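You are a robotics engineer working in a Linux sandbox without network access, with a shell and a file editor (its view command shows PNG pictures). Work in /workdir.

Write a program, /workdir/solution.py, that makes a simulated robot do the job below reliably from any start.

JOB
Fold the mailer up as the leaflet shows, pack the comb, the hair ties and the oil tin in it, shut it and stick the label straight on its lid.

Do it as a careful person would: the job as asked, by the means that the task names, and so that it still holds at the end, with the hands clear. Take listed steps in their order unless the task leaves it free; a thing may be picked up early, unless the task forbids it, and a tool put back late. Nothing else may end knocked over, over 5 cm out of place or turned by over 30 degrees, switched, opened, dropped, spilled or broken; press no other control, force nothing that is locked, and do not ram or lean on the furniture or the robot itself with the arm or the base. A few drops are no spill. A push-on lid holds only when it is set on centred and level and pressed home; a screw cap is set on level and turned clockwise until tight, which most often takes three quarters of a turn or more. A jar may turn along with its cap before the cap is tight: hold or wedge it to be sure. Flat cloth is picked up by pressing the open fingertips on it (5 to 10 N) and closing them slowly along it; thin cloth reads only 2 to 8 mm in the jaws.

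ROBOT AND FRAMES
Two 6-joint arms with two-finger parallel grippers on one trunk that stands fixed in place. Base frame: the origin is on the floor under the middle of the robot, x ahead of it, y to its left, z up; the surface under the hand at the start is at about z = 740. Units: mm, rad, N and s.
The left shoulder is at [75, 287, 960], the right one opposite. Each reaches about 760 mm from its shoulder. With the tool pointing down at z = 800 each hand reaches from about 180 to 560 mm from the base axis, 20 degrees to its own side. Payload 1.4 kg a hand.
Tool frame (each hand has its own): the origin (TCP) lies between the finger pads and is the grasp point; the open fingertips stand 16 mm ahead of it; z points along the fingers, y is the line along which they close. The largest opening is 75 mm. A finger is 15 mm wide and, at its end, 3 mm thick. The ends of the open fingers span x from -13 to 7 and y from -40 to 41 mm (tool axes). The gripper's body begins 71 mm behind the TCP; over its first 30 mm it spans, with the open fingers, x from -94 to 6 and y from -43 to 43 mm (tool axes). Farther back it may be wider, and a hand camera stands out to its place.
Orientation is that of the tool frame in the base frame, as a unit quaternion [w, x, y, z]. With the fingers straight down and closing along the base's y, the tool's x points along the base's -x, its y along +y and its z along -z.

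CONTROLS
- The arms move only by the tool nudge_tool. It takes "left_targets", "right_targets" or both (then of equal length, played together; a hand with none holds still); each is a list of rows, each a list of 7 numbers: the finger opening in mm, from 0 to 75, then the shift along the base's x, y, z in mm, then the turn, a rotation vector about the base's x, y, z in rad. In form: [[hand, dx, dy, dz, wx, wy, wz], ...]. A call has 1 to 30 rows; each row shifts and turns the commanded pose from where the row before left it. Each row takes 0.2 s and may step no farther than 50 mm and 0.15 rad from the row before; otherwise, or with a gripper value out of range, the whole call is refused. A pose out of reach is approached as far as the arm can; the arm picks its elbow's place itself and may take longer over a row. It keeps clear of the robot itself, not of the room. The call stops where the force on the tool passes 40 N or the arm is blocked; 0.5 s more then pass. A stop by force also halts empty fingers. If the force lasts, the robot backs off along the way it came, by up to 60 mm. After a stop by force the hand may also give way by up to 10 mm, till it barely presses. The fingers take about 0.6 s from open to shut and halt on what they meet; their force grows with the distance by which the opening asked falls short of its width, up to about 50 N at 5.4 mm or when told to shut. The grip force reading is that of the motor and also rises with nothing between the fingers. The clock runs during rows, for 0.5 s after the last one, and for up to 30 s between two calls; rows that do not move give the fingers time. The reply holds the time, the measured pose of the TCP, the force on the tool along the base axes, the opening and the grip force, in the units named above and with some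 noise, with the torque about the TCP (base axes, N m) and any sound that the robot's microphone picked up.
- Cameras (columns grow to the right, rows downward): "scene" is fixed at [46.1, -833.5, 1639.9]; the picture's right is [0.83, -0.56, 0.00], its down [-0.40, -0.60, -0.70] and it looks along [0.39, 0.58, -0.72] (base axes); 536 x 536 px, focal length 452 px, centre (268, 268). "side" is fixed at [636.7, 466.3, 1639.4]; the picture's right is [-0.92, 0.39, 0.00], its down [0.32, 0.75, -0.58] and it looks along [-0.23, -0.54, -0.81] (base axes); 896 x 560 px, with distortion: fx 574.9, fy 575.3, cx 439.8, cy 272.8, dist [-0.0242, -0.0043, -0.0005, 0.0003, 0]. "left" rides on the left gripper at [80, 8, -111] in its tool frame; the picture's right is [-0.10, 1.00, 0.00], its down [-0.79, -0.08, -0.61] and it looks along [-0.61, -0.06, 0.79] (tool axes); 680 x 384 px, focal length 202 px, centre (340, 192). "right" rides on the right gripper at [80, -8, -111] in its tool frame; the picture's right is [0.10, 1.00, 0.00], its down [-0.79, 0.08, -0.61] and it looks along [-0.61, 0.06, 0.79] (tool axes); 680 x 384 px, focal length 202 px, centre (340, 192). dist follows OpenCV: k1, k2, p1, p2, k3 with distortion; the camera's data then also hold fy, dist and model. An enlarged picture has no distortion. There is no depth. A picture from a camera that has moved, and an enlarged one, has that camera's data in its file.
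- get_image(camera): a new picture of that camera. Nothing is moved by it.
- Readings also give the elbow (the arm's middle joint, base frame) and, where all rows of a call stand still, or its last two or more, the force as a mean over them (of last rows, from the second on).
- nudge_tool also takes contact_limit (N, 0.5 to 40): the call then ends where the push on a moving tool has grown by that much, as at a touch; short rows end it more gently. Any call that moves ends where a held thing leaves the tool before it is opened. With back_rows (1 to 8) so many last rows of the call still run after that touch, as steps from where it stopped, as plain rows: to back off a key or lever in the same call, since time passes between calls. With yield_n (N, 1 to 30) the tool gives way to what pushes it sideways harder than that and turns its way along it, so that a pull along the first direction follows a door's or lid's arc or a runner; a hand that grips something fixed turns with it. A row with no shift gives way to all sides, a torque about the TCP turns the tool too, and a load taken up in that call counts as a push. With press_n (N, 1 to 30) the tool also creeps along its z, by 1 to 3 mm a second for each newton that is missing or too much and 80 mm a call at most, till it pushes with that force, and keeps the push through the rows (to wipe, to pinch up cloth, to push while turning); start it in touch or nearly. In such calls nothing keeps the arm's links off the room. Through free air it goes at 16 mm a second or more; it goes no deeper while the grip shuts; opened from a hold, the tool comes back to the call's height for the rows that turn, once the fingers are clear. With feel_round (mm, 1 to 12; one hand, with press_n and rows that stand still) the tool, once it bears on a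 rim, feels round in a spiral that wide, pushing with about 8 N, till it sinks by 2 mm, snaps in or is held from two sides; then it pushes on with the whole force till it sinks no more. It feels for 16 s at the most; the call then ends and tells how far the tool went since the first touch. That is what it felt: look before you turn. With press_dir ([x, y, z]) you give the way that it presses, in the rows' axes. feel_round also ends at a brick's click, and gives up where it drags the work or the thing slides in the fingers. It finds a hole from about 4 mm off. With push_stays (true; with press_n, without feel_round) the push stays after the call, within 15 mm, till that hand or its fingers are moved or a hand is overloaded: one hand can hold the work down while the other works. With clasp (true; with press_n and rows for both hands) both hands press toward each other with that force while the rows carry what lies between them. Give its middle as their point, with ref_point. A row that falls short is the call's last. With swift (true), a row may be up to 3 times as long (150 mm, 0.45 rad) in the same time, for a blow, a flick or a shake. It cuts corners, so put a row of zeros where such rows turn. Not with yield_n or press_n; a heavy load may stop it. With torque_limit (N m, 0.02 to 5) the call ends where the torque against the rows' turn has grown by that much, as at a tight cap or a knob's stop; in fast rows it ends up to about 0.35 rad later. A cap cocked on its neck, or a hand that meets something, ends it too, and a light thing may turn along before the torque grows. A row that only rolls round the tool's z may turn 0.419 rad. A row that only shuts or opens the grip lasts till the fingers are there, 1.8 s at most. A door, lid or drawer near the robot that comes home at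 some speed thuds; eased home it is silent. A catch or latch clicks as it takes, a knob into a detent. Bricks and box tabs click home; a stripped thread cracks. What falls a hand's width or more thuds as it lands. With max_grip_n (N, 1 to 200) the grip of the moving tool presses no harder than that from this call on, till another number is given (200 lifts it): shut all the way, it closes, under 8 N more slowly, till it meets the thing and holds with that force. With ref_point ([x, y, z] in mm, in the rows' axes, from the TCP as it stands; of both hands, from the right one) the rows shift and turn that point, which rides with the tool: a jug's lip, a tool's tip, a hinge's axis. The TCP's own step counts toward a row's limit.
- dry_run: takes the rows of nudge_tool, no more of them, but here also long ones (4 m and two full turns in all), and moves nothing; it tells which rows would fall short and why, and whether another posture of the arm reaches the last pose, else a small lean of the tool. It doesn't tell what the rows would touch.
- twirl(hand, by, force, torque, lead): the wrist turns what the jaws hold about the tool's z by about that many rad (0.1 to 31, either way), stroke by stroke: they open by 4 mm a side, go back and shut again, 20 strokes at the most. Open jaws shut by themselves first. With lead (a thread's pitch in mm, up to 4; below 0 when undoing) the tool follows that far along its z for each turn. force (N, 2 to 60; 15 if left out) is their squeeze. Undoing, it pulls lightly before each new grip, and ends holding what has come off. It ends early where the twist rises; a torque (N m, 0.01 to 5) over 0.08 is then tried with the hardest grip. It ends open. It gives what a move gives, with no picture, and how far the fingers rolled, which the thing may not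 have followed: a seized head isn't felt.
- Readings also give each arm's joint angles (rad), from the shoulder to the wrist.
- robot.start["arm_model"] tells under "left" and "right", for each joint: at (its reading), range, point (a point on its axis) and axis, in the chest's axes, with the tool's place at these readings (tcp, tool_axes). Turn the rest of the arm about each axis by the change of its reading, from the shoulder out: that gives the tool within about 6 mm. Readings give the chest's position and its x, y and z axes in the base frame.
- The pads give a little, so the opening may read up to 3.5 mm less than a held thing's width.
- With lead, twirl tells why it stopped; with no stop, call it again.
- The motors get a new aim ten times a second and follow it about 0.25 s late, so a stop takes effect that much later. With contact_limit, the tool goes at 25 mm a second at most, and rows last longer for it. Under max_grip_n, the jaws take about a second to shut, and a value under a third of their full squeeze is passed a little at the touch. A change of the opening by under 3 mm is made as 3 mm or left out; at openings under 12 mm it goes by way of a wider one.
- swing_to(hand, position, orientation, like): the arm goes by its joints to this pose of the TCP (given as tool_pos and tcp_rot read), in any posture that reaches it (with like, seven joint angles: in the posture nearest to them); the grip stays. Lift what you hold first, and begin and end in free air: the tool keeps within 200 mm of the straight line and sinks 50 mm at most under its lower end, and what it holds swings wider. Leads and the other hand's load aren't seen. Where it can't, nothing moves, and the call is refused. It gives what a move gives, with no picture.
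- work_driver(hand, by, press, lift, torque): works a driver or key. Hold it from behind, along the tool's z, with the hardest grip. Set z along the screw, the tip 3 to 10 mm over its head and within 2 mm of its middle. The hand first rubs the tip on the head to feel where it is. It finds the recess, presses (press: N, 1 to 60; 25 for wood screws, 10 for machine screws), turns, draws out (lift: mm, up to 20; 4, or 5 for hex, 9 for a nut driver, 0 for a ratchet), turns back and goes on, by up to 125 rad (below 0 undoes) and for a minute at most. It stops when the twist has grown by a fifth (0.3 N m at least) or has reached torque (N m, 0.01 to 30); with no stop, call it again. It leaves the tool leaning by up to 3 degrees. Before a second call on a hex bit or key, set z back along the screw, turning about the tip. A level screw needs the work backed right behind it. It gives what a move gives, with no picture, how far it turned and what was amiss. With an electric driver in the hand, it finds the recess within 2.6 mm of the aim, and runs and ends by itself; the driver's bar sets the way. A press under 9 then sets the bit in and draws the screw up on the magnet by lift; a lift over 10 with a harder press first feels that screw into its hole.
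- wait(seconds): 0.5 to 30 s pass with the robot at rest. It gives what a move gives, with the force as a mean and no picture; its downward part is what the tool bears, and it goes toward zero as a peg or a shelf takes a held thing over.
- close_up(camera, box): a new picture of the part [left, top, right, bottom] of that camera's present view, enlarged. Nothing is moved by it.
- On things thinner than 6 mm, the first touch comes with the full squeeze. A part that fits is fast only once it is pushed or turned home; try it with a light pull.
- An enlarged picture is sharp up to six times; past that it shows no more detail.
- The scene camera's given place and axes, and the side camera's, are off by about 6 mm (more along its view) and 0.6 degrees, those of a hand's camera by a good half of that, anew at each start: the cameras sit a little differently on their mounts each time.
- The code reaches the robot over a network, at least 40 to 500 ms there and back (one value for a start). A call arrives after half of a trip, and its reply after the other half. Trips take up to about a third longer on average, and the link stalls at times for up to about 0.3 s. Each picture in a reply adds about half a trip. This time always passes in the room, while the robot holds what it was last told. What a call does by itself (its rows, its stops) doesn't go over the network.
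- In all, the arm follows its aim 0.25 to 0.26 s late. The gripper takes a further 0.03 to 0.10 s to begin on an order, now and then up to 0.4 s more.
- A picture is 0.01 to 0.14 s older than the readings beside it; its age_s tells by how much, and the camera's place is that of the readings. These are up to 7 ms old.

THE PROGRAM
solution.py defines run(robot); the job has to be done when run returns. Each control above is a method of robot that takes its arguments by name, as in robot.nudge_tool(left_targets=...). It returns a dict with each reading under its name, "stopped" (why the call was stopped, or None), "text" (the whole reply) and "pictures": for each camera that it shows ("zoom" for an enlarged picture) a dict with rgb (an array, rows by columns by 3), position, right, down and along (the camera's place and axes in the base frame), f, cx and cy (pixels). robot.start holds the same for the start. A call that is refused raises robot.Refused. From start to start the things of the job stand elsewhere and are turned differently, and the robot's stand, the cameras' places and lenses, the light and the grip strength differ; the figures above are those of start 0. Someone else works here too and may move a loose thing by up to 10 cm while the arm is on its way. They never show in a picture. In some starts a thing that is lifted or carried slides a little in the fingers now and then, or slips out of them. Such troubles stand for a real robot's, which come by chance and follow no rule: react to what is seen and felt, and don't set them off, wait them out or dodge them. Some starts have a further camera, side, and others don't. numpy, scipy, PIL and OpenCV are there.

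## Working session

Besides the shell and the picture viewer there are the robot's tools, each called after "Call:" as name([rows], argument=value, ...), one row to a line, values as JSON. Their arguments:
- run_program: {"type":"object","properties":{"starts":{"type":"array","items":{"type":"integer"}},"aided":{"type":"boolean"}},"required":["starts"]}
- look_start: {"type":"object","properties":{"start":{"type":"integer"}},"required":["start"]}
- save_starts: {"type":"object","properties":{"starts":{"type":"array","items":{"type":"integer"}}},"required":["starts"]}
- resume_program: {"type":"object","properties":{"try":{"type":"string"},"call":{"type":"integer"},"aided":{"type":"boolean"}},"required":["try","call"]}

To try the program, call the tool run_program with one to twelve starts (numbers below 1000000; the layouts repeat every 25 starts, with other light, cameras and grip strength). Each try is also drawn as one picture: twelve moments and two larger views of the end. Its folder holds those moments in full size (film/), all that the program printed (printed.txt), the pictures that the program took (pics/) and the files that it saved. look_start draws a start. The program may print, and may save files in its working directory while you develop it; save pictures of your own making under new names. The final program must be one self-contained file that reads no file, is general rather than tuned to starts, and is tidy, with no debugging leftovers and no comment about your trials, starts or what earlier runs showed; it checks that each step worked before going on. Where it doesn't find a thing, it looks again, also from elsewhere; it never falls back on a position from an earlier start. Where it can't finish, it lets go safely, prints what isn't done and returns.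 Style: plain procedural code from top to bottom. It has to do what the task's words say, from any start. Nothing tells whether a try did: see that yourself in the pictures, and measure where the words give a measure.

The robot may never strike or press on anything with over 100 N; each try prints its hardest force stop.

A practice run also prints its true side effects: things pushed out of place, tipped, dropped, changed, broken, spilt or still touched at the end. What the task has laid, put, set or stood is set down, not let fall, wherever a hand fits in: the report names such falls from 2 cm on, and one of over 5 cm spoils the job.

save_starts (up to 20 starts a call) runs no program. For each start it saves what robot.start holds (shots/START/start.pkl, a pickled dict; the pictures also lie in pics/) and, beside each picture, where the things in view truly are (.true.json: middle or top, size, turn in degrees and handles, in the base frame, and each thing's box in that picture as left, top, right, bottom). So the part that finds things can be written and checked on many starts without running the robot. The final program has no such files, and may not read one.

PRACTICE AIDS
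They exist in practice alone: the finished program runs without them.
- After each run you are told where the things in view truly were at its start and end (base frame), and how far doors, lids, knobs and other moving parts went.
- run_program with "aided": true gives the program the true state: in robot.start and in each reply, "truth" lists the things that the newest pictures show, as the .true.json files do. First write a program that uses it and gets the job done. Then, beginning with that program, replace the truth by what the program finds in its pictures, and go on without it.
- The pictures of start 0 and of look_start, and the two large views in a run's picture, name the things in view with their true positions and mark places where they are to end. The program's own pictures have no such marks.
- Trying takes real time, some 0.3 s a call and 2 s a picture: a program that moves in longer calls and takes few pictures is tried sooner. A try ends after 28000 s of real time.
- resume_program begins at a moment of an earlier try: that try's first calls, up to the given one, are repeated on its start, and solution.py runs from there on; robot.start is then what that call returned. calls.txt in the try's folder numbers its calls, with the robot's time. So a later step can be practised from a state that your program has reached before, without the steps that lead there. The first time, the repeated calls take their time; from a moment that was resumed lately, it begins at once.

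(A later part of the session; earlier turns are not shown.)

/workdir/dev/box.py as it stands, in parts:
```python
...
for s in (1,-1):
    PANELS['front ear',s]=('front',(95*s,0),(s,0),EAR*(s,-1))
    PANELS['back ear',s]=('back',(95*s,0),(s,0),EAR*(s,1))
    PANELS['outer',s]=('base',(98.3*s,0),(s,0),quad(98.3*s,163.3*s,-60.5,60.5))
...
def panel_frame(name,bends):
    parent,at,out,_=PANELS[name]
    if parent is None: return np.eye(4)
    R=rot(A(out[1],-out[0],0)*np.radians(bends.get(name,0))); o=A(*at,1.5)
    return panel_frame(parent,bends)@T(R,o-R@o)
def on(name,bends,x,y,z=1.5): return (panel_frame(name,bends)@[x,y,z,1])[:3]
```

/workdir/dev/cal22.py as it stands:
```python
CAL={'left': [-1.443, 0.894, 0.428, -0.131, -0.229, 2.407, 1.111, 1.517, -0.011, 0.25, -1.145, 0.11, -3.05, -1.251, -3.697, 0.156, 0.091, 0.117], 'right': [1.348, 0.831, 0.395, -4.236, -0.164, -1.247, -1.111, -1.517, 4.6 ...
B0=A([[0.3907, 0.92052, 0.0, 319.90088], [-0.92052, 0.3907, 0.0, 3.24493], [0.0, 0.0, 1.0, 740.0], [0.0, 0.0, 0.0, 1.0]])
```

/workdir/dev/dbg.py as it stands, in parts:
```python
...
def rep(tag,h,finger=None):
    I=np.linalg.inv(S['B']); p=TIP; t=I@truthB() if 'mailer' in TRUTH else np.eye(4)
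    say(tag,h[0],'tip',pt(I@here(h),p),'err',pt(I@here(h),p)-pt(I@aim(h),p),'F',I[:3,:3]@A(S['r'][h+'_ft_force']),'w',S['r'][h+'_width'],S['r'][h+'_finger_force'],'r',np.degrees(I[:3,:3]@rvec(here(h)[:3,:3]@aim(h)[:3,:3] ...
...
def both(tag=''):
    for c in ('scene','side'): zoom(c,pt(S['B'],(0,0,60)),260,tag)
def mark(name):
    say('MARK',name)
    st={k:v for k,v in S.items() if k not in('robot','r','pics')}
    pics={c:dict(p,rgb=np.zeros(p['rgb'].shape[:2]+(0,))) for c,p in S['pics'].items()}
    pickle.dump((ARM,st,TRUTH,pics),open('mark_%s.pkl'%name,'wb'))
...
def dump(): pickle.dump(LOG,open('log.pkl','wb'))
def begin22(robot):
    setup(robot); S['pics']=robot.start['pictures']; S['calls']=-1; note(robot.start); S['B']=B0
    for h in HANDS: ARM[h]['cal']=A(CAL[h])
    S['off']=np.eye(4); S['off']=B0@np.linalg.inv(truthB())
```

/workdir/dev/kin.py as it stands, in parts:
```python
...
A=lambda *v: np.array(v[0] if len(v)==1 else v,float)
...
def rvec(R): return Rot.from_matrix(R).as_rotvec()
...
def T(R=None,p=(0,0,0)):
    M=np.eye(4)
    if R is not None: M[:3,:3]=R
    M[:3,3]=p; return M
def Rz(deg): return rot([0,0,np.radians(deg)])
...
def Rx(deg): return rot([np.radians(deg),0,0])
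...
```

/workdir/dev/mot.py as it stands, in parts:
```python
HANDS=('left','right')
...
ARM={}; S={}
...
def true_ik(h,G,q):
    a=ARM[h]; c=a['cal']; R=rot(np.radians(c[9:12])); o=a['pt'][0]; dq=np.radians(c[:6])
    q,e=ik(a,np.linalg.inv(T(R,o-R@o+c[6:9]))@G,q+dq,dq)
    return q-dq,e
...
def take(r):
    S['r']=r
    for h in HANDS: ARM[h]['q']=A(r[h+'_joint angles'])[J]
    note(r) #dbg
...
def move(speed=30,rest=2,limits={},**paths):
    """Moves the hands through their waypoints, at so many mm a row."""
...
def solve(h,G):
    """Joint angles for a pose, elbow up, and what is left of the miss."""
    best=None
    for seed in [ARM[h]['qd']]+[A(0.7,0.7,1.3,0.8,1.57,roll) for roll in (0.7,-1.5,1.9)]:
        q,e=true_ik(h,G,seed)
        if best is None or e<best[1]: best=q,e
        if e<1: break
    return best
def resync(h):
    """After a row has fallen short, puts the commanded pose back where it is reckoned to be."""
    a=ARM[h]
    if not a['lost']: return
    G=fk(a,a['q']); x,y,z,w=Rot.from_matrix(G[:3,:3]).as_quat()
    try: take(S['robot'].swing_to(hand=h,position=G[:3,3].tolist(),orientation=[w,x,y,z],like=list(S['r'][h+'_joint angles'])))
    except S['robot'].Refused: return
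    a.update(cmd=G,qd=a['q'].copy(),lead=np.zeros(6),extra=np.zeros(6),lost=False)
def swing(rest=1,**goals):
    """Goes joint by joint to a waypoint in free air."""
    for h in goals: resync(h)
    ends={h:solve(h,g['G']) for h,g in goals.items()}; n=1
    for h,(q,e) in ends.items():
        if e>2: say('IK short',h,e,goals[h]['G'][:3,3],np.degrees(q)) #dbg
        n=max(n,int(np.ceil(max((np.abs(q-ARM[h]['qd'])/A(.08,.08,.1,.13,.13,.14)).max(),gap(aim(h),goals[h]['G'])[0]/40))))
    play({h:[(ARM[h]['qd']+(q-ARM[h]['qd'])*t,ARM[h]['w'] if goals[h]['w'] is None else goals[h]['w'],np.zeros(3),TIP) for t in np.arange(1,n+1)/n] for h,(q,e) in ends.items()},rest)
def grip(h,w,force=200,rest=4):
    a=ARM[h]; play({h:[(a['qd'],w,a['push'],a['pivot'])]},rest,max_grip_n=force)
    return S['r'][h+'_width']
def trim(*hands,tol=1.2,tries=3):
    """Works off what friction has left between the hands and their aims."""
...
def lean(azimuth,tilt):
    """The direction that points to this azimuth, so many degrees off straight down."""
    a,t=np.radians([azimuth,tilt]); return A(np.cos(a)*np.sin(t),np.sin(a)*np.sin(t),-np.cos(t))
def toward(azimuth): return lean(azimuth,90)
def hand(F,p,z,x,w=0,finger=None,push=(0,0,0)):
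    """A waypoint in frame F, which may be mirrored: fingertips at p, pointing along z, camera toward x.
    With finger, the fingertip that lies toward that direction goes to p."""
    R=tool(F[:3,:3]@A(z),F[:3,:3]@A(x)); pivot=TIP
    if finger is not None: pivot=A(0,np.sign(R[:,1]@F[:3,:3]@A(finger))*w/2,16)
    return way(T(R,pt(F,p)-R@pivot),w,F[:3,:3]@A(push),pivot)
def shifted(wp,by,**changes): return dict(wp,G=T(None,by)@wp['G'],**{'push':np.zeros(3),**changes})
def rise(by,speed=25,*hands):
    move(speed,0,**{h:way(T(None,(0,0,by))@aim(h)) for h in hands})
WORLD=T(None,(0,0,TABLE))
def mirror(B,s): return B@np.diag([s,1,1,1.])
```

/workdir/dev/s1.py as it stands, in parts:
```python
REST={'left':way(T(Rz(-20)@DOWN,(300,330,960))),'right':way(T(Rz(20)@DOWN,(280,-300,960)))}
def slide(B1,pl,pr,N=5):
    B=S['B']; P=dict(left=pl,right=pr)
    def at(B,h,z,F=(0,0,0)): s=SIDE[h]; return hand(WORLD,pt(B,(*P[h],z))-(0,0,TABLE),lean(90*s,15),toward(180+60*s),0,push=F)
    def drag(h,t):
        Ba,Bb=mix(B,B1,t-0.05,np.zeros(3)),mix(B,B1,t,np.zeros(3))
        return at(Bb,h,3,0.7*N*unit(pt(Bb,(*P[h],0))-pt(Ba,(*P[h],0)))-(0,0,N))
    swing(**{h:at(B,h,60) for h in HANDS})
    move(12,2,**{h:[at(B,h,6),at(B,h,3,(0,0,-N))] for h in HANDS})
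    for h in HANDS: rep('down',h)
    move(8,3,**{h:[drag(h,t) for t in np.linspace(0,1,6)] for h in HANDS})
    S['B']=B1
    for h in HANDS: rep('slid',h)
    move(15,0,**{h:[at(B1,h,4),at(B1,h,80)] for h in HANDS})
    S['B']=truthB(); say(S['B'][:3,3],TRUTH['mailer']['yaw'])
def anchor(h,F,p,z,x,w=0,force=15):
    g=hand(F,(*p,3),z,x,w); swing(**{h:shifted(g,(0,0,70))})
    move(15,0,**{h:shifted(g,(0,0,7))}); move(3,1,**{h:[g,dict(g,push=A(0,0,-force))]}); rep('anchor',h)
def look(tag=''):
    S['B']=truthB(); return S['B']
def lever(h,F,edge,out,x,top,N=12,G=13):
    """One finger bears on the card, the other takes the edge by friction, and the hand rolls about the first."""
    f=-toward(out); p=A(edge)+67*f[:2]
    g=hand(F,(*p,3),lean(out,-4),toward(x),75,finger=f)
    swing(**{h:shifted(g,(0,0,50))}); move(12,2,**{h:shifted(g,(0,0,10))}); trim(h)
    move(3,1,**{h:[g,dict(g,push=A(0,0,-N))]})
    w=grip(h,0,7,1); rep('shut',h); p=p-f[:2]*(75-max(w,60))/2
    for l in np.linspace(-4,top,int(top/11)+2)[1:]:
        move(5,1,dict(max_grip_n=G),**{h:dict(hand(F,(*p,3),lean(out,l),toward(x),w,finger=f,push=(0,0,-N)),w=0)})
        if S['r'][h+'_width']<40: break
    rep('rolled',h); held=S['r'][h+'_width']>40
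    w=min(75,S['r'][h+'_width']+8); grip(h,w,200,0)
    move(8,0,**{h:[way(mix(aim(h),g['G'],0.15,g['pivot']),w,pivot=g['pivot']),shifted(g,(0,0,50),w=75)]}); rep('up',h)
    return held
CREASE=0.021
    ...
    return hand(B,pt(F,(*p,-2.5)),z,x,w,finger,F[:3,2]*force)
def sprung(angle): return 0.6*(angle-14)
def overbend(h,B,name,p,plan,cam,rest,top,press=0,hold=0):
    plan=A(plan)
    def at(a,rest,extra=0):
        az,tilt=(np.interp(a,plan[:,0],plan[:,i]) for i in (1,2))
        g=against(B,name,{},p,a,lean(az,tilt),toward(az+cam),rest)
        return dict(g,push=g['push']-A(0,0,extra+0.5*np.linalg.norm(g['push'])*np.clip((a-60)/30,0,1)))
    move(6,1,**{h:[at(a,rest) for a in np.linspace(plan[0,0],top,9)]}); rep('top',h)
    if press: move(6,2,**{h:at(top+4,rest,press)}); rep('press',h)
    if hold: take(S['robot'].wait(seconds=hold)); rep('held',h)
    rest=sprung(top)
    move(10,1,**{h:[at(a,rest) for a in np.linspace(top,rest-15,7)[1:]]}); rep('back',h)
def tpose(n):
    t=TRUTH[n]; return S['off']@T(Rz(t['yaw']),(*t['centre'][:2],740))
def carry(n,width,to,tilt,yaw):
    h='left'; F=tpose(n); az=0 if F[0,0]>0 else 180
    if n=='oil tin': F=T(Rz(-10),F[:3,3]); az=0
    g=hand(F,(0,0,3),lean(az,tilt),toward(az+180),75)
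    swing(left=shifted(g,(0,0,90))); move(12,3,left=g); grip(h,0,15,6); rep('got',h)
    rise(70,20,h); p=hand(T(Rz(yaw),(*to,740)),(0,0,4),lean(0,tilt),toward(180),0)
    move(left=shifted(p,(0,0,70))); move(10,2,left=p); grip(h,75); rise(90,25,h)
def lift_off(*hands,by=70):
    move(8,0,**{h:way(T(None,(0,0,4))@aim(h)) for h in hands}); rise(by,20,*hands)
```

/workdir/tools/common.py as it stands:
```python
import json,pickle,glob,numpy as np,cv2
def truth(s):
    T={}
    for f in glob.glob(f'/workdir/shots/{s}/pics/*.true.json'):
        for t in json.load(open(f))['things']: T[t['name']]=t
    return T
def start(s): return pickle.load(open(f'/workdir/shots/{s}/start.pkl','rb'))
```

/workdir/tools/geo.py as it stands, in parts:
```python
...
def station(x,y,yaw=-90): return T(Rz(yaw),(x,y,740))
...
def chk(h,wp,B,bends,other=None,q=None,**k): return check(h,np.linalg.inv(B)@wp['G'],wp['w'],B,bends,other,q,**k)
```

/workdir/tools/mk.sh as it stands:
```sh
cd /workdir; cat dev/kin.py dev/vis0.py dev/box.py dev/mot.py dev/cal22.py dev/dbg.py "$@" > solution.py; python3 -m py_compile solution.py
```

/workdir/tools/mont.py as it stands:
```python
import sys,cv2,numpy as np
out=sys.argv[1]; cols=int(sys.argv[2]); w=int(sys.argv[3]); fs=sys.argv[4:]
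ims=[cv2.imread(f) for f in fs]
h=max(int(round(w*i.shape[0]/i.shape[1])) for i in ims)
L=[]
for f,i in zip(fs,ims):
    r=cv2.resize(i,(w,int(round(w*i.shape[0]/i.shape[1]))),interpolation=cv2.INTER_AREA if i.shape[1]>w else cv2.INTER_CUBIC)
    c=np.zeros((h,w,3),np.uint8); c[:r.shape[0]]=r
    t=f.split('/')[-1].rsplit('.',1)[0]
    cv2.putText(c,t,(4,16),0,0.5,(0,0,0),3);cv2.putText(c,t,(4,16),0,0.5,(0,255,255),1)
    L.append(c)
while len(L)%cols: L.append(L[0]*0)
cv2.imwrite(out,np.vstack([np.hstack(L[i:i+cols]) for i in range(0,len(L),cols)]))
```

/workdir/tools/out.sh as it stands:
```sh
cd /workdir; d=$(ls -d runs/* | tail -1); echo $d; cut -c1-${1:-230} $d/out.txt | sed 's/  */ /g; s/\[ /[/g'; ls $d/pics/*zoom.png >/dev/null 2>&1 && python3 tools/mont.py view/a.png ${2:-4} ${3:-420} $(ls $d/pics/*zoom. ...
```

```bash
cd /workdir
cd tools; cat > t5.py <<'E'
from geo import *
B=station(350,70,-90)
W={'front':85,'back':86,('wing',-1):13}
def sh(r): return '(e%d j%d:%d %s t%d p%d a%d)'%(r['e'],r['j'],r['jm'],str(r['box']).replace("'",""),r['tab'],r['plat'],r['arm'])
for h,s in (('left',-1),('right',1)):
    F=mirror(B,s); o='left' if s>0 else 'right'; print(h)
    def ear(n,a,r=45,u=25): y=(59+u)*(1 if n=='back' else -1); return on((n+' ear',1),{**W,(n+' ear',1):a},95+r,y,-2)
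    an=chk(o,hand(F,(-205,-10,3),lean(0,0),toward(-90),55),B,W); print('anchor',sh(an))
    print('a',[sh(chk(h,hand(F,ear('back',a),lean(190,60),toward(-80)),B,{**W,('back ear',s):a},an['P'],dmin=20)) for a in(-25,0,40,80)])
    print('b',[sh(chk(h,hand(F,ear('front',a),lean(170,48),toward(-10)),B,{**W,('back ear',s):45,('front ear',s):a},an['P'],dmin=20)) for a in(-25,0,40,80)])
    print('c',[sh(chk(h,hand(F,(ear('back',a)[0],0,25),lean(180,48),toward(0),2*ear('back',a)[1]-3),B,{**W,('back ear',s):a,('front ear',s):a},an['P'],dmin=20)) for a in(45,90,120,150)])
    E={**W,**{(n+' ear',k):90 for n in('front','back') for k in(1,-1)}}
    for tw in (0,15,25):
      print('H',tw,[sh(chk(h,hand(F@T(None,(167,-30,3))@T(Rx(tw)),(0,0,0),lean(0,l),toward(-90),66,finger=(-1,0,0)),B,E,an['P'])) for l in(-4,12,24)])
    print('H camout',[sh(chk(h,hand(F,(167,-40,3),lean(0,l),toward(-90),66,finger=(-1,0,0)),B,E,an['P'])) for l in(-4,12,24)])
    for tw in (15,):
      for a,t,w in ((4,55,0),(15,55,0),(30,50,0),(45,35,30),(60,10,75),(70,0,70),(80,0,45),(90,0,8)):
        b={**E,('outer',s):a,('top',s):a,('inner',s):a}; p=on(('inner',1),{('outer',1):a,('top',1):a,('inner',1):a},222,-30,-2)
        R=Rx(tw); print(tw,a,p,sh(chk(h,hand(F,p,R@lean(180,t),R@toward(-90),w,finger=(-1,0,1)),B,b,an['P'],dmin=20)))
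E
python3 t5.py | cut -c1-250
```

```text
left
anchor (e0 j4:55 (14, (wing, 1), 200) t21 p86 a999)
a ['(e0 j4:17 (7, (back ear, -1), 25) t20 p197 a295)', '(e0 j4:20 (7, (back ear, -1), 25) t21 p178 a301)', '(e0 j4:27 (13, (back ear, -1), 25) t23 p148 a292)', '(e0 j5:31 (1, (wing, -1), 68) t25 p131 a267)']
b ['(e0 j3:18 (2, (front ear, -1), 25) t33 p52 a291)', '(e0 j3:22 (3, (front ear, -1), 25) t34 p70 a294)', '(e0 j3:29 (6, (front ear, -1), 25) t37 p100 a281)', '(e0 j3:31 (5, (front ear, -1), 25) t39 p117 a254)']
c ['(e0 j6:26 (4, (back ear, -1), 25) t33 p148 a267)', '(e0 j6:35 (3, (front ear, -1), 25) t33 p148 a237)', '(e0 j5:41 (1, (back ear, -1), 25) t33 p148 a214)', '(e0 j5:42 (1, (back ear, -1), 25) t33 p148 a197)']
H 0 ['(e0 j3:49 (13, (inner, -1), 18) t16 p66 a315)', '(e0 j3:52 (-4, (wing, -1), 200) t19 p69 a257)', '(e0 j4:51 (-29, (wing, -1), 200) t17 p69 a212)']
H 15 ['(e0 j3:32 (11, (inner, -1), 18) t14 p31 a315)', '(e0 j3:35 (14, (outer, -1), 18) t17 p30 a262)', '(e0 j3:41 (12, (wing, -1), 68) t15 p30 a216)']
H 25 ['(e0 j3:21 (10, (inner, -1), 18) t12 p15 a317)', '(e0 j3:24 (12, (outer, -1), 18) t15 p11 a270)', '(e0 j3:31 (10, (outer, -1), 18) t13 p12 a224)']
H camout ['(e0 j3:46 (13, (inner, -1), 18) t16 p57 a316)', '(e0 j3:49 (-5, (wing, -1), 200) t19 p60 a257)', '(e0 j4:52 (-28, (wing, -1), 200) t17 p60 a212)']
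15 4 [221. -30.  14.] (e0 j5:35 (10, (inner, -1), 25) t15 p47 a383)
15 15 [206. -30.  56.] (e0 j5:34 (11, (inner, -1), 25) t56 p47 a365)
15 30 [162. -30.  92.] (e0 j5:36 (18, (inner, -1), 25) t99 p57 a320)
15 45 [110. -30.  93.] (e0 j3:38 (19, (wing, -1), 64) t91 p65 a268)
15 60 [ 76. -30.  67.] (e0 j3:39 (9, (wing, -1), 68) t76 p60 a228)
15 70 [ 69. -30.  44.] (e0 j3:42 (12, (wing, -1), 68) t67 p48 a202)
15 80 [ 74. -30.  25.] (e0 j3:41 (8, (top, -1), 42) t47 p37 a191)
15 90 [ 88. -30.  15.] (e0 j3:41 (-1, (top, -1), 42) t37 p33 a184)
right
anchor (e0 j3:54 (16, (back ear, -1), 58) t21 p86 a999)
a ['(e0 j5:28 (7, (back ear, 1), 25) t20 p197 a296)', '(e0 j5:28 (7, (back ear, 1), 25) t21 p178 a301)', '(e0 j5:28 (13, (back ear, 1), 25) t23 p148 a292)', '(e0 j5:29 (8, (wing, 1), 68) t25 p131 a267)']
b ['(e0 j3:18 (2, (front ear, 1), 25) t33 p52 a291)', '(e0 j3:22 (3, (front ear, 1), 25) t34 p70 a294)', '(e0 j3:29 (5, (front ear, 1), 25) t37 p100 a281)', '(e0 j3:36 (5, (front ear, 1), 25) t39 p117 a254)']
c ['(e0 j3:44 (4, (back ear, 1), 25) t33 p148 a279)', '(e0 j3:47 (3, (front ear, 1), 25) t33 p148 a249)', '(e0 j3:49 (1, (back ear, 1), 25) t33 p148 a226)', '(e0 j5:51 (1, (back ear, 1), 25) t33 p148 a209)']
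H 0 ['(e0 j3:58 (13, (inner, 1), 18) t16 p66 a317)', '(e0 j4:45 (-15, (wing, 1), 200) t19 p69 a260)', '(e0 j4:33 (-25, (wing, 1), 200) t17 p69 a219)']
H 15 ['(e0 j3:43 (11, (inner, 1), 18) t14 p31 a319)', '(e0 j3:54 (14, (outer, 1), 18) t17 p30 a262)', '(e0 j4:47 (12, (outer, 1), 18) t15 p30 a218)']
H 25 ['(e0 j3:33 (10, (inner, 1), 18) t12 p15 a320)', '(e0 j3:45 (12, (outer, 1), 18) t15 p11 a262)', '(e0 j5:54 (10, (outer, 1), 18) t13 p12 a216)']
H camout ['(e0 j3:56 (13, (inner, 1), 18) t16 p57 a317)', '(e0 j4:46 (-10, (wing, 1), 200) t19 p60 a260)', '(e0 j4:34 (-15, lid, 200) t17 p60 a218)']
15 4 [221. -30.  14.] (e0 j5:33 (10, (inner, 1), 25) t15 p47 a383)
15 15 [206. -30.  56.] (e0 j5:34 (11, (inner, 1), 25) t56 p47 a365)
15 30 [162. -30.  92.] (e0 j3:35 (18, (inner, 1), 25) t99 p57 a320)
15 45 [110. -30.  93.] (e0 j3:41 (24, (inner, 1), 25) t91 p65 a268)
15 60 [ 76. -30.  67.] (e0 j3:56 (22, (wing, 1), 68) t76 p60 a232)
15 70 [ 69. -30.  44.] (e0 j4:58 (17, (top, 1), 25) t67 p48 a198)
15 80 [ 74. -30.  25.] (e0 j4:61 (8, (top, 1), 42) t47 p37 a192)
15 90 [ 88. -30.  15.] (e0 j4:62 (-1, (front ear, 1), 50) t37 p33 a187)
```

```bash
cd /workdir; python3 - <<'E'
s=open('dev/s1.py').read()
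s=s.replace("def slide(B1,pl,pr,N=5):","def slide(B1,pl,pr,N=5,cams=(120,240),az=90):").replace("lean(90*s,15),toward(180+60*s),0,push=F)","lean(az*s,15),toward(cams[s>0]),0,push=F)")
s=s.replace("    for h in HANDS: rep('down',h)\n","").replace("    for h in HANDS: rep('slid',h)\n","").replace("at(B,h,60) for","at(B,h,90) for").replace("at(B1,h,80)","at(B1,h,100)")
s=s.replace("    rep('rolled',h); held=S['r'][h+'_width']>40\n","    if S['r'][h+'_width']>40: hold(6)\n    rep('rolled',h); held=S['r'][h+'_width']>40\n")
s=s.replace("top,press=0,hold=0)","top,press=0,secs=8)").replace("    if hold: take(S['robot'].wait(seconds=hold)); rep('held',h)","    hold(secs); rep('held',h)").replace("def sprung(angle): return 0.6*(angle-14)","def sprung(angle): return 0.59*angle\ndef hold(seconds): take(S['robot'].wait(seconds=seconds))")
s=s.replace('''    h='left'; F=tpose(n); az=0 if F[0,0]>0 else 180
    if n=='oil tin': F=T(Rz(-10),F[:3,3]); az=0
    g=hand(F,(0,0,3),lean(az,tilt),toward(az+180),75)
    swing(left=shifted(g,(0,0,90))); move''','''    h='left'
    for _ in range(2):
        F=tpose(n); az=0 if F[0,0]>0 else 180
        if n=='oil tin': F=T(Rz(-10),F[:3,3]); az=0
        g=hand(F,(0,0,5),lean(az,tilt),toward(az+180),75)
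        swing(left=shifted(g,(0,0,90)))
    move''')
s=s.replace("def anchor(h,F,p,z,x,w=0,force=15):\n    g=hand(F,(*p,3),z,x,w); swing(**{h:shifted(g,(0,0,70))})","def anchor(h,F,p,z,x,w=0,force=15):\n    g=hand(F,(*p,3),z,x,w); swing(**{h:shifted(g,(0,0,90))})")
s+='''def raise_front():
    for i in range(3):
        if lever('left',look(),(0,-124),-90,180,46): break
    anchor('left',look(),(40,40),lean(-50,30),toward(180),0,18); B=look()
    def f(p): return hand(B,p,lean(100,30),toward(10),0)
    swing(right=f((65,-128,70))); move(10,1,right=[f((65,-128,20)),f((65,-116,20))])
    overbend('right',B,'front',(65,-116),((28,100,32),(50,100,42),(90,100,50),(120,100,40),(150,100,25)),-90,26,139,9)
    move(15,0,right=f((75,-120,100))); lift_off('left'); swing(right=REST['right'])
def raise_back():
    h='left'
    for i in range(4):
        if lever('left',look(),(-144,193),180,-90,22): break
    anchor('right',look(),(205,0),lean(0,0),toward(-90),55,18); B=look()
    def f(p,w=40): return hand(B,p,lean(0,55),toward(-90),w,finger=(0,0,-1))
    swing(left=f((-149,193,50))); move(10,1,left=[f((-149,193,10)),f((-149,193,2.5))])
    move(4,1,left=[f(p) for p in ((-135,193,8),(-123,193,24),(-113,193,17))])
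    move(4,6,dict(max_grip_n=15),left=f((-112,193,18),0)); rep('pinch',h)
    def pinch(th,phi,tw,w=0,out=0): return hand(B@panel_frame(('wing',-1),{'back':th,('wing',-1):phi}),(-118-out,193,1.5),Rz(tw)@A(1,0,0),Rz(tw)@A(0,-1,0),w)
    move(8,1,left=[pinch(*k) for k in ((15,30,0),(30,22,0),(45,14,-7),(60,6,-15),(75,0,-22),(92,-3,-28))]); hold(5); rep('raised',h)
    move(8,1,left=[pinch(70,2,-20),pinch(50,8,-10)]); grip(h,30,200,1); move(10,1,left=pinch(50,8,-10,30,60)); rep('let go',h); B=look()
    move(15,0,left=[hand(B,p,lean(az,t),toward(az-90),0) for p,az,t in (((-190,150,60),-10,65),((-170,140,24),-10,62))])
    move(8,1,left=[hand(B,p,lean(az,t),toward(az-90),0) for p,az,t in (((-110,130,24),-25,62),((-60,115,30),-40,65),((0,104,36),-50,65))])
    overbend(h,B,'back',(0,116),((48,-50,65),(75,-55,60),(90,-50,55),(110,-45,45),(130,-45,35),(150,-45,25)),-90,46,139,9)
    move(15,0,left=hand(B,(-150,130,60),lean(-25,60),toward(-115),0)); rise(120,30,h); lift_off('right'); rep('done',h)
    swing(**REST)
'''
open('dev/s1.py','w').write(s)
s=open('dev/mot.py').read()
s=s.replace("""    for h in goals: resync(h)
    ends=""","""    for h in goals: resync(h)
    ends=""")
s=s.replace("for h,(q,e) in ends.items()},rest)\ndef grip","for h,(q,e) in ends.items()},rest)\n    if any(ARM[h]['lost'] for h in goals):\n        for h in goals: resync(h)\n        move(**goals)\ndef grip")
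open('dev/mot.py','w').write(s)
E
cat > dev/e10.py <<'E'
def run(robot):
    begin22(robot)
    swing(right=REST['right'])
    carry('hair ties',48,(330,520),0,30); carry('oil tin',52,(220,470),0,30); carry('comb',40,(490,490),30,20)
    slide(T(Rz(-55),(365,50,740)),(-110,20),(110,-20))
    swing(right=REST['right']); mark('A')
    raise_front(); mark('B')
    raise_back(); mark('C'); look()
    slide(T(Rz(-90),(350,70,740)),(-165,-15),(165,-15),5,(75,-60),60)
    swing(**REST); both(); mark('D')
    dump()
E
tools/mk.sh dev/s1.py dev/e10.py
```

```text
(no output)
```

Call:
run_program(starts=[22], aided=true)

```text
start 22: the program ran to its end; ended at 350 s after 132 calls; force stops 0; side effects: none; picture: runs/034_start22/film.png
truly, at the start (base frame, mm): mailer middle [313.0, -4.0, 741.0], turned -68.0 degrees; comb middle [619.0, 320.0, 748.0], turned 14.0 degrees; mailer inside top [317.0, -2.0, 743.0], turned -68.0 degrees; hair ties middle [435.0, 397.0, 748.0], turned 43.0 degrees; oil tin middle [360.0, 240.0, 749.0], turned -49.0 degrees; label middle [412.0, -304.0, 815.0], turned -96.0 degrees; mailer front wall middle [228.0, -37.0, 741.0], turned to 0.0 degrees (shut 90.0, open 0.0); mailer left inner wall middle [239.0, 184.0, 741.0], turned to 0.0 degrees (shut 90.0, open 0.0); mailer left back ear middle [352.0, 142.0, 741.0], turned to 0.0 degrees (shut 90.0, open 0.0); mailer left wall top middle [252.0, 152.0, 741.0], turned to 0.0 degrees (shut 90.0, open 0.0); mailer right front ear middle [274.0, -149.0, 741.0], turned to -0.0 degrees (shut 90.0, open 0.0); mailer left outer wall middle [265.0, 118.0, 741.0], turned to -0.0 degrees (shut 90.0, open 0.0); mailer left front ear middle [185.0, 76.0, 741.0], turned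 to -0.0 degrees (shut 90.0, open 0.0); mailer right outer wall middle [362.0, -125.0, 741.0], turned to -0.0 degrees (shut 90.0, open 0.0); mailer left lid wing middle [442.0, 167.0, 741.0], turned to 0.0 degrees (shut 90.0, open 0.0); mailer back wall middle [399.0, 30.0, 741.0], turned to -0.0 degrees (shut 90.0, open 0.0)
truly, at the end (base frame, mm): mailer middle [311.0, 56.0, 741.0], turned -75.0 degrees; comb middle [494.0, 479.0, 748.0], turned 19.0 degrees; mailer inside top [315.0, 57.0, 743.0], turned -75.0 degrees; hair ties middle [332.0, 512.0, 748.0], turned 29.0 degrees; oil tin middle [222.0, 462.0, 749.0], turned -8.0 degrees; label middle [412.0, -304.0, 815.0], turned -96.0 degrees; mailer left lid wing middle [370.0, 187.0, 860.0], turned to 5.9 degrees (shut 90.0, open 0.0); mailer left inner wall middle [258.0, 252.0, 742.0], turned to -0.0 degrees (shut 90.0, open 0.0); mailer left back ear middle [344.0, 191.0, 772.0], turned to 1.4 degrees (shut 90.0, open 0.0); mailer left wall top middle [268.0, 218.0, 742.0], turned to 0.1 degrees (shut 90.0, open 0.0); mailer left outer wall middle [277.0, 183.0, 742.0], turned to 0.0 degrees (shut 90.0, open 0.0); label feeder middle [454.0, -308.0, 777.0], turned -96.0 degrees; mailer tuck flap middle [424.0, 87.0, 942.0], turned to 0.2 degrees (shut 90.0, open 0.0); mailer lid middle [401.0, 80.0, 859.0], turned to -0.1 degrees (shut 90.0, open 0.0); mailer left front ear middle [195.0, 151.0, 754.0], turned to 0.0 degrees (shut 90.0, open 0.0); mailer right inner wall middle [363.0, -139.0, 742.0], turned to 0.5 degrees (shut 90.0, open 0.0)
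truly, parts that move: mailer front wall turns from 90 (shut) to 0 (open) degrees: 0 at the start, 0 to 48.4 on the way, 24.1 at the end; mailer left inner wall turns from 90 (shut) to 0 (open) degrees: 0 at the start, 0 to 0 on the way, -0 at the end; mailer left back ear turns from 90 (shut) to 0 (open) degrees: 0 at the start, -13.1 to 1.4 on the way, 1.4 at the end; mailer left wall top turns from 90 (shut) to 0 (open) degrees: 0 at the start, 0 to 0.2 on the way, 0.1 at the end; mailer right front ear turns from 90 (shut) to 0 (open) degrees: -0 at the start, -0 to -0 on the way, 0 at the end; mailer left outer wall turns from 90 (shut) to 0 (open) degrees: -0 at the start, -0 to 0.1 on the way, 0 at the end; mailer left front ear turns from 90 (shut) to 0 (open) degrees: -0 at the start, -0 to -0 on the way, 0 at the end; mailer right outer wall turns from 90 (shut) to 0 (open) degrees: -0 at the start, -0 to 1.6 on the way, 0.1 at the end
```

```bash
cd /workdir; tools/out.sh 190 2 600
```

```text
runs/034_start22
5/13 got l tip [-329.3 263.2 2.3] err [-3.2 0. -2.7] F [0.6 0.4 3.1] w 47.2 11.1 r [-0.2 0.5 0.5] B [0. 0. 0.] 
14/34 got l tip [-206.3 132.7 3.5] err [2.5 -2.1 -1.5] F [-0.5 0. 3.4] w 51.3 14.6 r [-0.2 -0. -0.4] B [0. 0. 0.] 
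23/56 got l tip [-181.4 404.2 4. ] err [4.4 -0.8 -1.1] F [-0.4 -2.9 3.4] w 39.1 14.0 r [0.2 0. -0.2] B [0. 0. 0.] 
32/80 [366.1 47.1 740. ] -58.0
33/82 MARK A
39/98 shut l tip [-2.7 -98.1 -0.4] err [-2.7 -3.7 -0.8] F [0.4 0.7 16.2] w 58.1 6.2 r [-1.9 0.6 0.6] B [-0. -6. 0.] 
42/104 rolled l tip [-0.9 -84.2 5.8] err [-1. 6.4 -10. ] F [-1.5 0.1 9. ] w 14.9 0.0 r [1.1 0.5 -0.4] B [1. -10. 0.] 
44/108 up l tip [1.7 -97. 50.5] err [1.7 -2.6 0.1] F [1.2 -0. -1.7] w 74.7 0.2 r [-1.1 -0.1 -0.7] B [1. -10. 0.] 
50/121 shut l tip [-2.2 -99.8 -0.5] err [-2.2 -5.3 -0.8] F [0.8 0.8 16.1] w 53.6 4.6 r [-1.9 0.5 0.7] B [-0. -6. 0.] 
56/138 rolled l tip [-1.9 -84.5 22.4] err [-1.9 -1.4 0.1] F [-1.5 -2.5 14.4] w 50.4 7.8 r [0. 1.6 0.4] B [-0. -6. 0.] fw=48
58/143 up l tip [0.5 -95. 52. ] err [0.5 -0.6 1.6] F [1.4 0.7 -0.9] w 75.1 0.1 r [-0. 0.2 -0.3] B [-0. -6. 0.] fw=24
61/150 anchor l tip [38.2 40.7 1.5] err [-1.8 0.7 -1.5] F [0.7 0.6 21.4] w 0.0 43.7 r [0.5 0.9 -0. ] B [0. 0. 0.] fw=24
63/156 TEXT ["right hand out of reach, approached as far as the arm can: row 1 (row 1: the arm would meet the robot's body; short by 7.0 mm and 0.0 rad)"]
64/157 TEXT ["right hand out of reach, approached as far as the arm can: row 1 (row 1: the arm would meet the robot's body; short by 10.0 mm and 0.017 rad)"]
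65/158 TEXT ["right hand out of reach, approached as far as the arm can: row 1 (row 1: the arm would meet the robot's body; short by 8.0 mm and 0.0 rad)"]
67/166 top r tip [69. -22.5 56.7] err [4. -3.9 14.8] F [-0.1 -1.8 0.9] w 0.0 43.7 r [-1.3 0.1 -1.4] B [0. 0. 0.] fw=24
68/168 press r tip [74.2 -67. 18.7] err [9.2 -51.1 -20.3] F [0.8 -2.9 0.1] w 0.0 44.0 r [-11.7 -0.5 -0.6] B [0. 0. 0.] fw=24
69/177 held r tip [74. -66.2 18.7] err [9. -50.3 -20.3] F [0.1 -1.9 1.5] w 0.0 43.9 r [-11.7 -0.5 -0.7] B [0. 0. 0.] fw=24
70/180 back r tip [70.6 -82.4 79.1] err [5.5 2.5 26.7] F [-0.6 2.2 -1.4] w 0.0 43.7 r [0.4 0.1 -1.8] B [0. 0. 0.] fw=24
75/191 MARK B
79/206 shut l tip [-118.2 193.9 -0.9] err [-3.8 0.9 -1.3] F [1.4 1.7 16.7] w 62.3 6.6 r [0.4 1.9 0.3] B [-3. 1. 0.] fw~24
82/212 rolled l tip [-104.3 195.6 4. ] err [7.9 2.6 -10.6] F [-1.8 -1. 8.9] w 9.0 0.0 r [0.8 -1. 0.5] B [-7. 4. 1.] fw~24 llw=2
84/216 up l tip [-115.6 194.5 51.1] err [-1.2 1.5 0.8] F [2.2 1.9 -0.6] w 74.9 0.1 r [0.2 1.2 0.1] B [-8. 4. 2.] fw~24 llw=2
90/230 shut l tip [-120.7 191.6 -0.9] err [-6.3 -1.4 -1.3] F [-0.2 1. 17.9] w 59.0 9.4 r [0.1 1.7 0.2] B [-3. 1. 0.] fw~24 llw=2
94/242 rolled l tip [-117. 191.6 12.5] err [-5.2 -1.4 -1.6] F [-3.2 -2.3 12.5] w 51.1 11.0 r [-0.7 1.2 0.1] B [-3. 1. 0.] fw~24 llw=27
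96/246 up l tip [-115.6 193.6 50.9] err [-1.2 0.6 0.6] F [2.7 2.9 -0.6] w 72.7 0.0 r [0.2 1.1 0. ] B [-2. 0. 0.] fw~24 llw=11
99/254 anchor r tip [201.7 -0.7 0.6] err [-3.3 -0.7 -2.4] F [-0.4 -1.8 21.6] w 55.1 0.0 r [-0.1 0.3 -0.1] B [0. -0. 0.] fw~24 llw=11
103/265 pinch l tip [-110. 192.1 18.2] err [2. -0.9 0.2] F [0. -1.7 1.6] w 2.2 46.6 r [-0.4 -0.4 -0.4] B [-1. -1. 0.] fw~24 llw=34 rbe=1
106/279 raised l tip [-113.4 57.8 140.2] err [4.5 1.8 4.7] F [2.5 2.3 -1.2] w 2.5 17.2 r [-0.1 -1. -0.4] B [-1. -7. 2.] fw~24 llw=-4 lid=12 rbe=1 rlw=1 row=1
109/286 let go l tip [-176.7 137.9 109.9] err [0.4 2.4 -2.4] F [0.9 -0.3 -1.1] w 29.5 0.1 r [-0.4 0.6 0.1] B [-1. -7. 1.] bw~41 fw~24 llw=7 rbe=1 rlw=1
112/300 top l tip [-3.7 23.7 37.8] err [-3.7 5.1 -4.2] F [2.1 5.6 4.2] w 0.0 41.1 r [1. 0.9 -0.2] B [0. 0. 1.] bw=136 fw~24 lbe=-2 llw=6 rbe=-2 rlw=1
113/302 press l tip [-4.8 21.9 33.1] err [-4.8 6. -5.9] F [0.4 3.1 10.5] w 0.0 42.4 r [1.8 1.4 -0.1] B [0. 0. 1.] bw=141 fw=24 lbe=-8 llw~6 rbe=-8 rlw=1
114/310 held l tip [-4.8 20.8 32.1] err [-4.8 4.9 -6.9] F [1.2 2.2 8.2] w 0.0 42.2 r [2.4 1.7 -0.4] B [0. 0. 1.] bw=142 fw=24 lbe=-13 llw~6 rbe=-13 rlw=1
115/314 back l tip [-0.7 86.3 49.4] err [-0.7 1.3 -3.1] F [-2.2 -3.1 1.2] w 0.0 42.0 r [0.3 0.7 -0.2] B [0. 0. 1.] bw=82 fw~24 llw=6 rlw=1
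119/322 done l tip [-148.3 131. 183.2] err [1.7 1. 3.2] F [-0.9 -0.5 -0.1] w 0.0 42.3 r [0.4 -0.1 -0.3] B [0. 0. 1.] bw~82 fw~24 llw=6 rlw=1
120/325 MARK C
122/332 TEXT ["left hand out of reach, approached as far as the arm can: row 6 (row 6: the arm would meet the robot's body; short by 5.0 mm and 0.0 rad)"]
123/333 TEXT ["left hand out of reach, approached as far as the arm can: row 1 (row 1: the arm would meet the robot's body; short by 11.0 mm and 0.017 rad)"]
124/334 TEXT ["left hand out of reach, approached as far as the arm can: row 1 (row 1: the arm would meet the robot's body; short by 11.0 mm and 0.0 rad)"]
125/336 TEXT ["left hand out of reach, approached as far as the arm can: row 4 (row 4: the arm would meet the robot's body; short by 9.0 mm and 0.017 rad)"]
127/343 [316.9 63.2 740. ] -75.0
132/350 MARK D
```

```bash
cd /workdir
cat > dev/e11.py <<'E'
def run(robot):
    begin22(robot); swing(**REST); rng=np.random.default_rng(0); out=[]
    while len(out)<140:
        h='left'; az=rng.uniform(-130,60); t=rng.uniform(0,55); cam=rng.uniform(60,300)
        g=hand(WORLD,(390,rng.uniform(0,300),rng.uniform(3,110)),lean(az,t),toward(cam),rng.choice([0,75])); G=g['G']
        q,e=solve(h,G)
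        if e>1 or true_ik(h,T(None,(-120,0,0))@G,q)[1]>1: continue
        c=ARM[h]['cmd']; d=G[:3,3]-c[:3,3]; v=rvec(G[:3,:3]@c[:3,:3].T)
        r=robot.dry_run(left_targets=[[float(g['w']),*(d/2),*(v/2)]]*2+[[float(g['w']),-9,0,0,0,0,0]]*28)
        out.append((G,g['w'],q,r['text']))
    pickle.dump(out,open('probe.pkl','wb'))
E
tools/mk.sh dev/s1.py dev/e11.py
```

```text
(no output)
```

Call:
run_program(starts=[22])

```text
start 22: the program crashed; ended at 0 s after 0 calls; force stops 0; side effects: none; picture: runs/035_start22/film.png
truly, at the start (base frame, mm): mailer middle [313.0, -4.0, 741.0], turned -68.0 degrees; comb middle [619.0, 320.0, 748.0], turned 14.0 degrees; mailer inside top [317.0, -2.0, 743.0], turned -68.0 degrees; hair ties middle [435.0, 397.0, 748.0], turned 43.0 degrees; oil tin middle [360.0, 240.0, 749.0], turned -49.0 degrees; label middle [412.0, -304.0, 815.0], turned -96.0 degrees; mailer front wall middle [228.0, -37.0, 741.0], turned to 0.0 degrees (shut 90.0, open 0.0); mailer left inner wall middle [239.0, 184.0, 741.0], turned to 0.0 degrees (shut 90.0, open 0.0); mailer left back ear middle [352.0, 142.0, 741.0], turned to 0.0 degrees (shut 90.0, open 0.0); mailer left wall top middle [252.0, 152.0, 741.0], turned to 0.0 degrees (shut 90.0, open 0.0); mailer right front ear middle [274.0, -149.0, 741.0], turned to -0.0 degrees (shut 90.0, open 0.0); mailer left outer wall middle [265.0, 118.0, 741.0], turned to -0.0 degrees (shut 90.0, open 0.0); mailer left front ear middle [185.0, 76.0, 741.0], turned to -0.0 degrees (shut 90.0, open 0.0); mailer right outer wall middle [362.0, -125.0, 741.0], turned to -0.0 degrees (shut 90.0, open 0.0); mailer left lid wing middle [442.0, 167.0, 741.0], turned to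 0.0 degrees (shut 90.0, open 0.0); mailer back wall middle [399.0, 30.0, 741.0], turned to -0.0 degrees (shut 90.0, open 0.0)
truly, at the end (base frame, mm): mailer middle [313.0, -4.0, 741.0], turned -68.0 degrees; comb middle [619.0, 320.0, 748.0], turned 14.0 degrees; mailer inside top [317.0, -2.0, 743.0], turned -68.0 degrees; hair ties middle [435.0, 397.0, 748.0], turned 43.0 degrees; oil tin middle [360.0, 240.0, 749.0], turned -49.0 degrees; label middle [412.0, -304.0, 815.0], turned -96.0 degrees; mailer front wall middle [228.0, -37.0, 741.0], turned to 0.0 degrees (shut 90.0, open 0.0); mailer left inner wall middle [239.0, 184.0, 741.0], turned to 0.0 degrees (shut 90.0, open 0.0); mailer left back ear middle [352.0, 142.0, 741.0], turned to 0.0 degrees (shut 90.0, open 0.0); mailer left wall top middle [252.0, 152.0, 741.0], turned to 0.0 degrees (shut 90.0, open 0.0); mailer right front ear middle [274.0, -149.0, 741.0], turned to -0.0 degrees (shut 90.0, open 0.0); mailer left outer wall middle [265.0, 118.0, 741.0], turned to -0.0 degrees (shut 90.0, open 0.0); mailer left front ear middle [185.0, 76.0, 741.0], turned to -0.0 degrees (shut 90.0, open 0.0); mailer right outer wall middle [362.0, -125.0, 741.0], turned to -0.0 degrees (shut 90.0, open 0.0); mailer left lid wing middle [442.0, 167.0, 741.0], turned to 0.0 degrees (shut 90.0, open 0.0); mailer back wall middle [399.0, 30.0, 741.0], turned to -0.0 degrees (shut 90.0, open 0.0)
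truly, parts that move: mailer front wall turns from 90 (shut) to 0 (open) degrees: 0 at the start, 0 to 0 on the way, 0 at the end; mailer left inner wall turns from 90 (shut) to 0 (open) degrees: 0 at the start, 0 to 0 on the way, 0 at the end; mailer left back ear turns from 90 (shut) to 0 (open) degrees: 0 at the start, 0 to 0 on the way, 0 at the end; mailer left wall top turns from 90 (shut) to 0 (open) degrees: 0 at the start, 0 to 0 on the way, 0 at the end; mailer right front ear turns from 90 (shut) to 0 (open) degrees: -0 at the start, -0 to -0 on the way, -0 at the end; mailer left outer wall turns from 90 (shut) to 0 (open) degrees: -0 at the start, -0 to -0 on the way, -0 at the end; mailer left front ear turns from 90 (shut) to 0 (open) degrees: -0 at the start, -0 to -0 on the way, -0 at the end; mailer right outer wall turns from 90 (shut) to 0 (open) degrees: -0 at the start, -0 to -0 on the way, -0 at the end
Traceback (most recent call last):
  File "solution.py", line 396, in run
    begin22(robot); swing(**REST); rng=np.random.default_rng(0); out=[]
    ~~~~~~~^^^^^^^
  File "solution.py", line 300, in begin22
    S['off']=np.eye(4); S['off']=B0@np.linalg.inv(truthB())
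                                                  ~~~~~~^^
  File "solution.py", line 274, in truthB
    t=TRUTH['mailer']; return S['off']@T(Rz(t['yaw']),(*t['centre'][:2],740))
      ~~~~~^^^^^^^^^^
KeyError: 'mailer'
```

```bash
cd /workdir; python3 -c "
import pickle
o=pickle.load(open('runs/035_start22/probe.pkl','rb'))
for k in o[:3]: print(k[3][:400])
"
```

```text
Traceback (most recent call last):
  File "<string>", line 3, in <module>
    o=pickle.load(open('runs/035_start22/probe.pkl','rb'))
                  ~~~~^^^^^^^^^^^^^^^^^^^^^^^^^^^^^^^^^^^
FileNotFoundError: [Errno 2] No such file or directory: 'runs/035_start22/probe.pkl'
```

Call:
run_program(starts=[22], aided=true)

```text
start 22: the program ran to its end; ended at 32 s after 141 calls; force stops 0; side effects: none; picture: runs/036_start22/film.png
truly, at the start (base frame, mm): mailer middle [313.0, -4.0, 741.0], turned -68.0 degrees; comb middle [619.0, 320.0, 748.0], turned 14.0 degrees; mailer inside top [317.0, -2.0, 743.0], turned -68.0 degrees; hair ties middle [435.0, 397.0, 748.0], turned 43.0 degrees; oil tin middle [360.0, 240.0, 749.0], turned -49.0 degrees; label middle [412.0, -304.0, 815.0], turned -96.0 degrees; mailer front wall middle [228.0, -37.0, 741.0], turned to 0.0 degrees (shut 90.0, open 0.0); mailer left inner wall middle [239.0, 184.0, 741.0], turned to 0.0 degrees (shut 90.0, open 0.0); mailer left back ear middle [352.0, 142.0, 741.0], turned to 0.0 degrees (shut 90.0, open 0.0); mailer left wall top middle [252.0, 152.0, 741.0], turned to 0.0 degrees (shut 90.0, open 0.0); mailer right front ear middle [274.0, -149.0, 741.0], turned to -0.0 degrees (shut 90.0, open 0.0); mailer left outer wall middle [265.0, 118.0, 741.0], turned to -0.0 degrees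 (shut 90.0, open 0.0); mailer left front ear middle [185.0, 76.0, 741.0], turned to -0.0 degrees (shut 90.0, open 0.0); mailer right outer wall middle [362.0, -125.0, 741.0], turned to -0.0 degrees (shut 90.0, open 0.0); mailer left lid wing middle [442.0, 167.0, 741.0], turned to 0.0 degrees (shut 90.0, open 0.0); mailer back wall middle [399.0, 30.0, 741.0], turned to -0.0 degrees (shut 90.0, open 0.0)
truly, at the end (base frame, mm): mailer middle [313.0, -4.0, 741.0], turned -68.0 degrees; comb middle [619.0, 320.0, 748.0], turned 14.0 degrees; mailer inside top [317.0, -2.0, 743.0], turned -68.0 degrees; hair ties middle [435.0, 397.0, 748.0], turned 43.0 degrees; oil tin middle [360.0, 240.0, 749.0], turned -49.0 degrees; label middle [412.0, -304.0, 815.0], turned -96.0 degrees; label feeder middle [454.0, -308.0, 777.0], turned -96.0 degrees; mailer left inner wall middle [239.0, 184.0, 741.0], turned to 0.0 degrees (shut 90.0, open 0.0); mailer right front ear middle [274.0, -149.0, 741.0], turned to -0.0 degrees (shut 90.0, open 0.0); mailer right inner wall middle [388.0, -191.0, 741.0], turned to 0.0 degrees (shut 90.0, open 0.0); mailer left wall top middle [252.0, 152.0, 741.0], turned to 0.0 degrees (shut 90.0, open 0.0); mailer right wall top middle [375.0, -159.0, 741.0], turned to 0.0 degrees (shut 90.0, open 0.0); mailer left back ear middle [352.0, 142.0, 741.0], turned to 0.0 degrees (shut 90.0, open 0.0); mailer right outer wall middle [362.0, -125.0, 741.0], turned to -0.0 degrees (shut 90.0, open 0.0); mailer left outer wall middle [265.0, 118.0, 741.0], turned to -0.0 degrees (shut 90.0, open 0.0); mailer left lid wing middle [442.0, 167.0, 741.0], turned to 0.0 degrees (shut 90.0, open 0.0)
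truly, parts that move: mailer front wall turns from 90 (shut) to 0 (open) degrees: 0 at the start, 0 to 0 on the way, 0 at the end; mailer left inner wall turns from 90 (shut) to 0 (open) degrees: 0 at the start, 0 to 0 on the way, 0 at the end; mailer left back ear turns from 90 (shut) to 0 (open) degrees: 0 at the start, 0 to 0 on the way, 0 at the end; mailer left wall top turns from 90 (shut) to 0 (open) degrees: 0 at the start, 0 to 0 on the way, 0 at the end; mailer right front ear turns from 90 (shut) to 0 (open) degrees: -0 at the start, -0 to -0 on the way, -0 at the end; mailer left outer wall turns from 90 (shut) to 0 (open) degrees: -0 at the start, -0 to -0 on the way, -0 at the end; mailer left front ear turns from 90 (shut) to 0 (open) degrees: -0 at the start, -0 to -0 on the way, -0 at the end; mailer right outer wall turns from 90 (shut) to 0 (open) degrees: -0 at the start, -0 to -0 on the way, -0 at the end
```

```bash
cd /workdir; python3 -c "
import pickle
o=pickle.load(open('runs/036_start22/probe.pkl','rb'))
for k in o[:3]: print(k[3][:400])
"
```

```text
left hand would fall short: row 20, 21, 22, 23, 24, 25, 26, 27, 28, 29, 30 (row 20: the arm would meet the robot's body; short by 10.0 mm and 0.0 rad; no clear posture reaches the last pose from here)
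left hand would fall short: row 16, 17, 18, 19, 20, 21, 22, 23, 24, 25, 26, 27, 28, 29, 30 (row 16: the arm would meet the robot's body; short by 5.0 mm and 0.0 rad; no clear posture reaches the last pose from here)
left hand would fall short: row 24, 25, 26, 27, 28, 29, 30 (row 24: the arm would meet the robot's body; short by 5.0 mm and 0.0 rad; no clear posture reaches the last pose from here)
```

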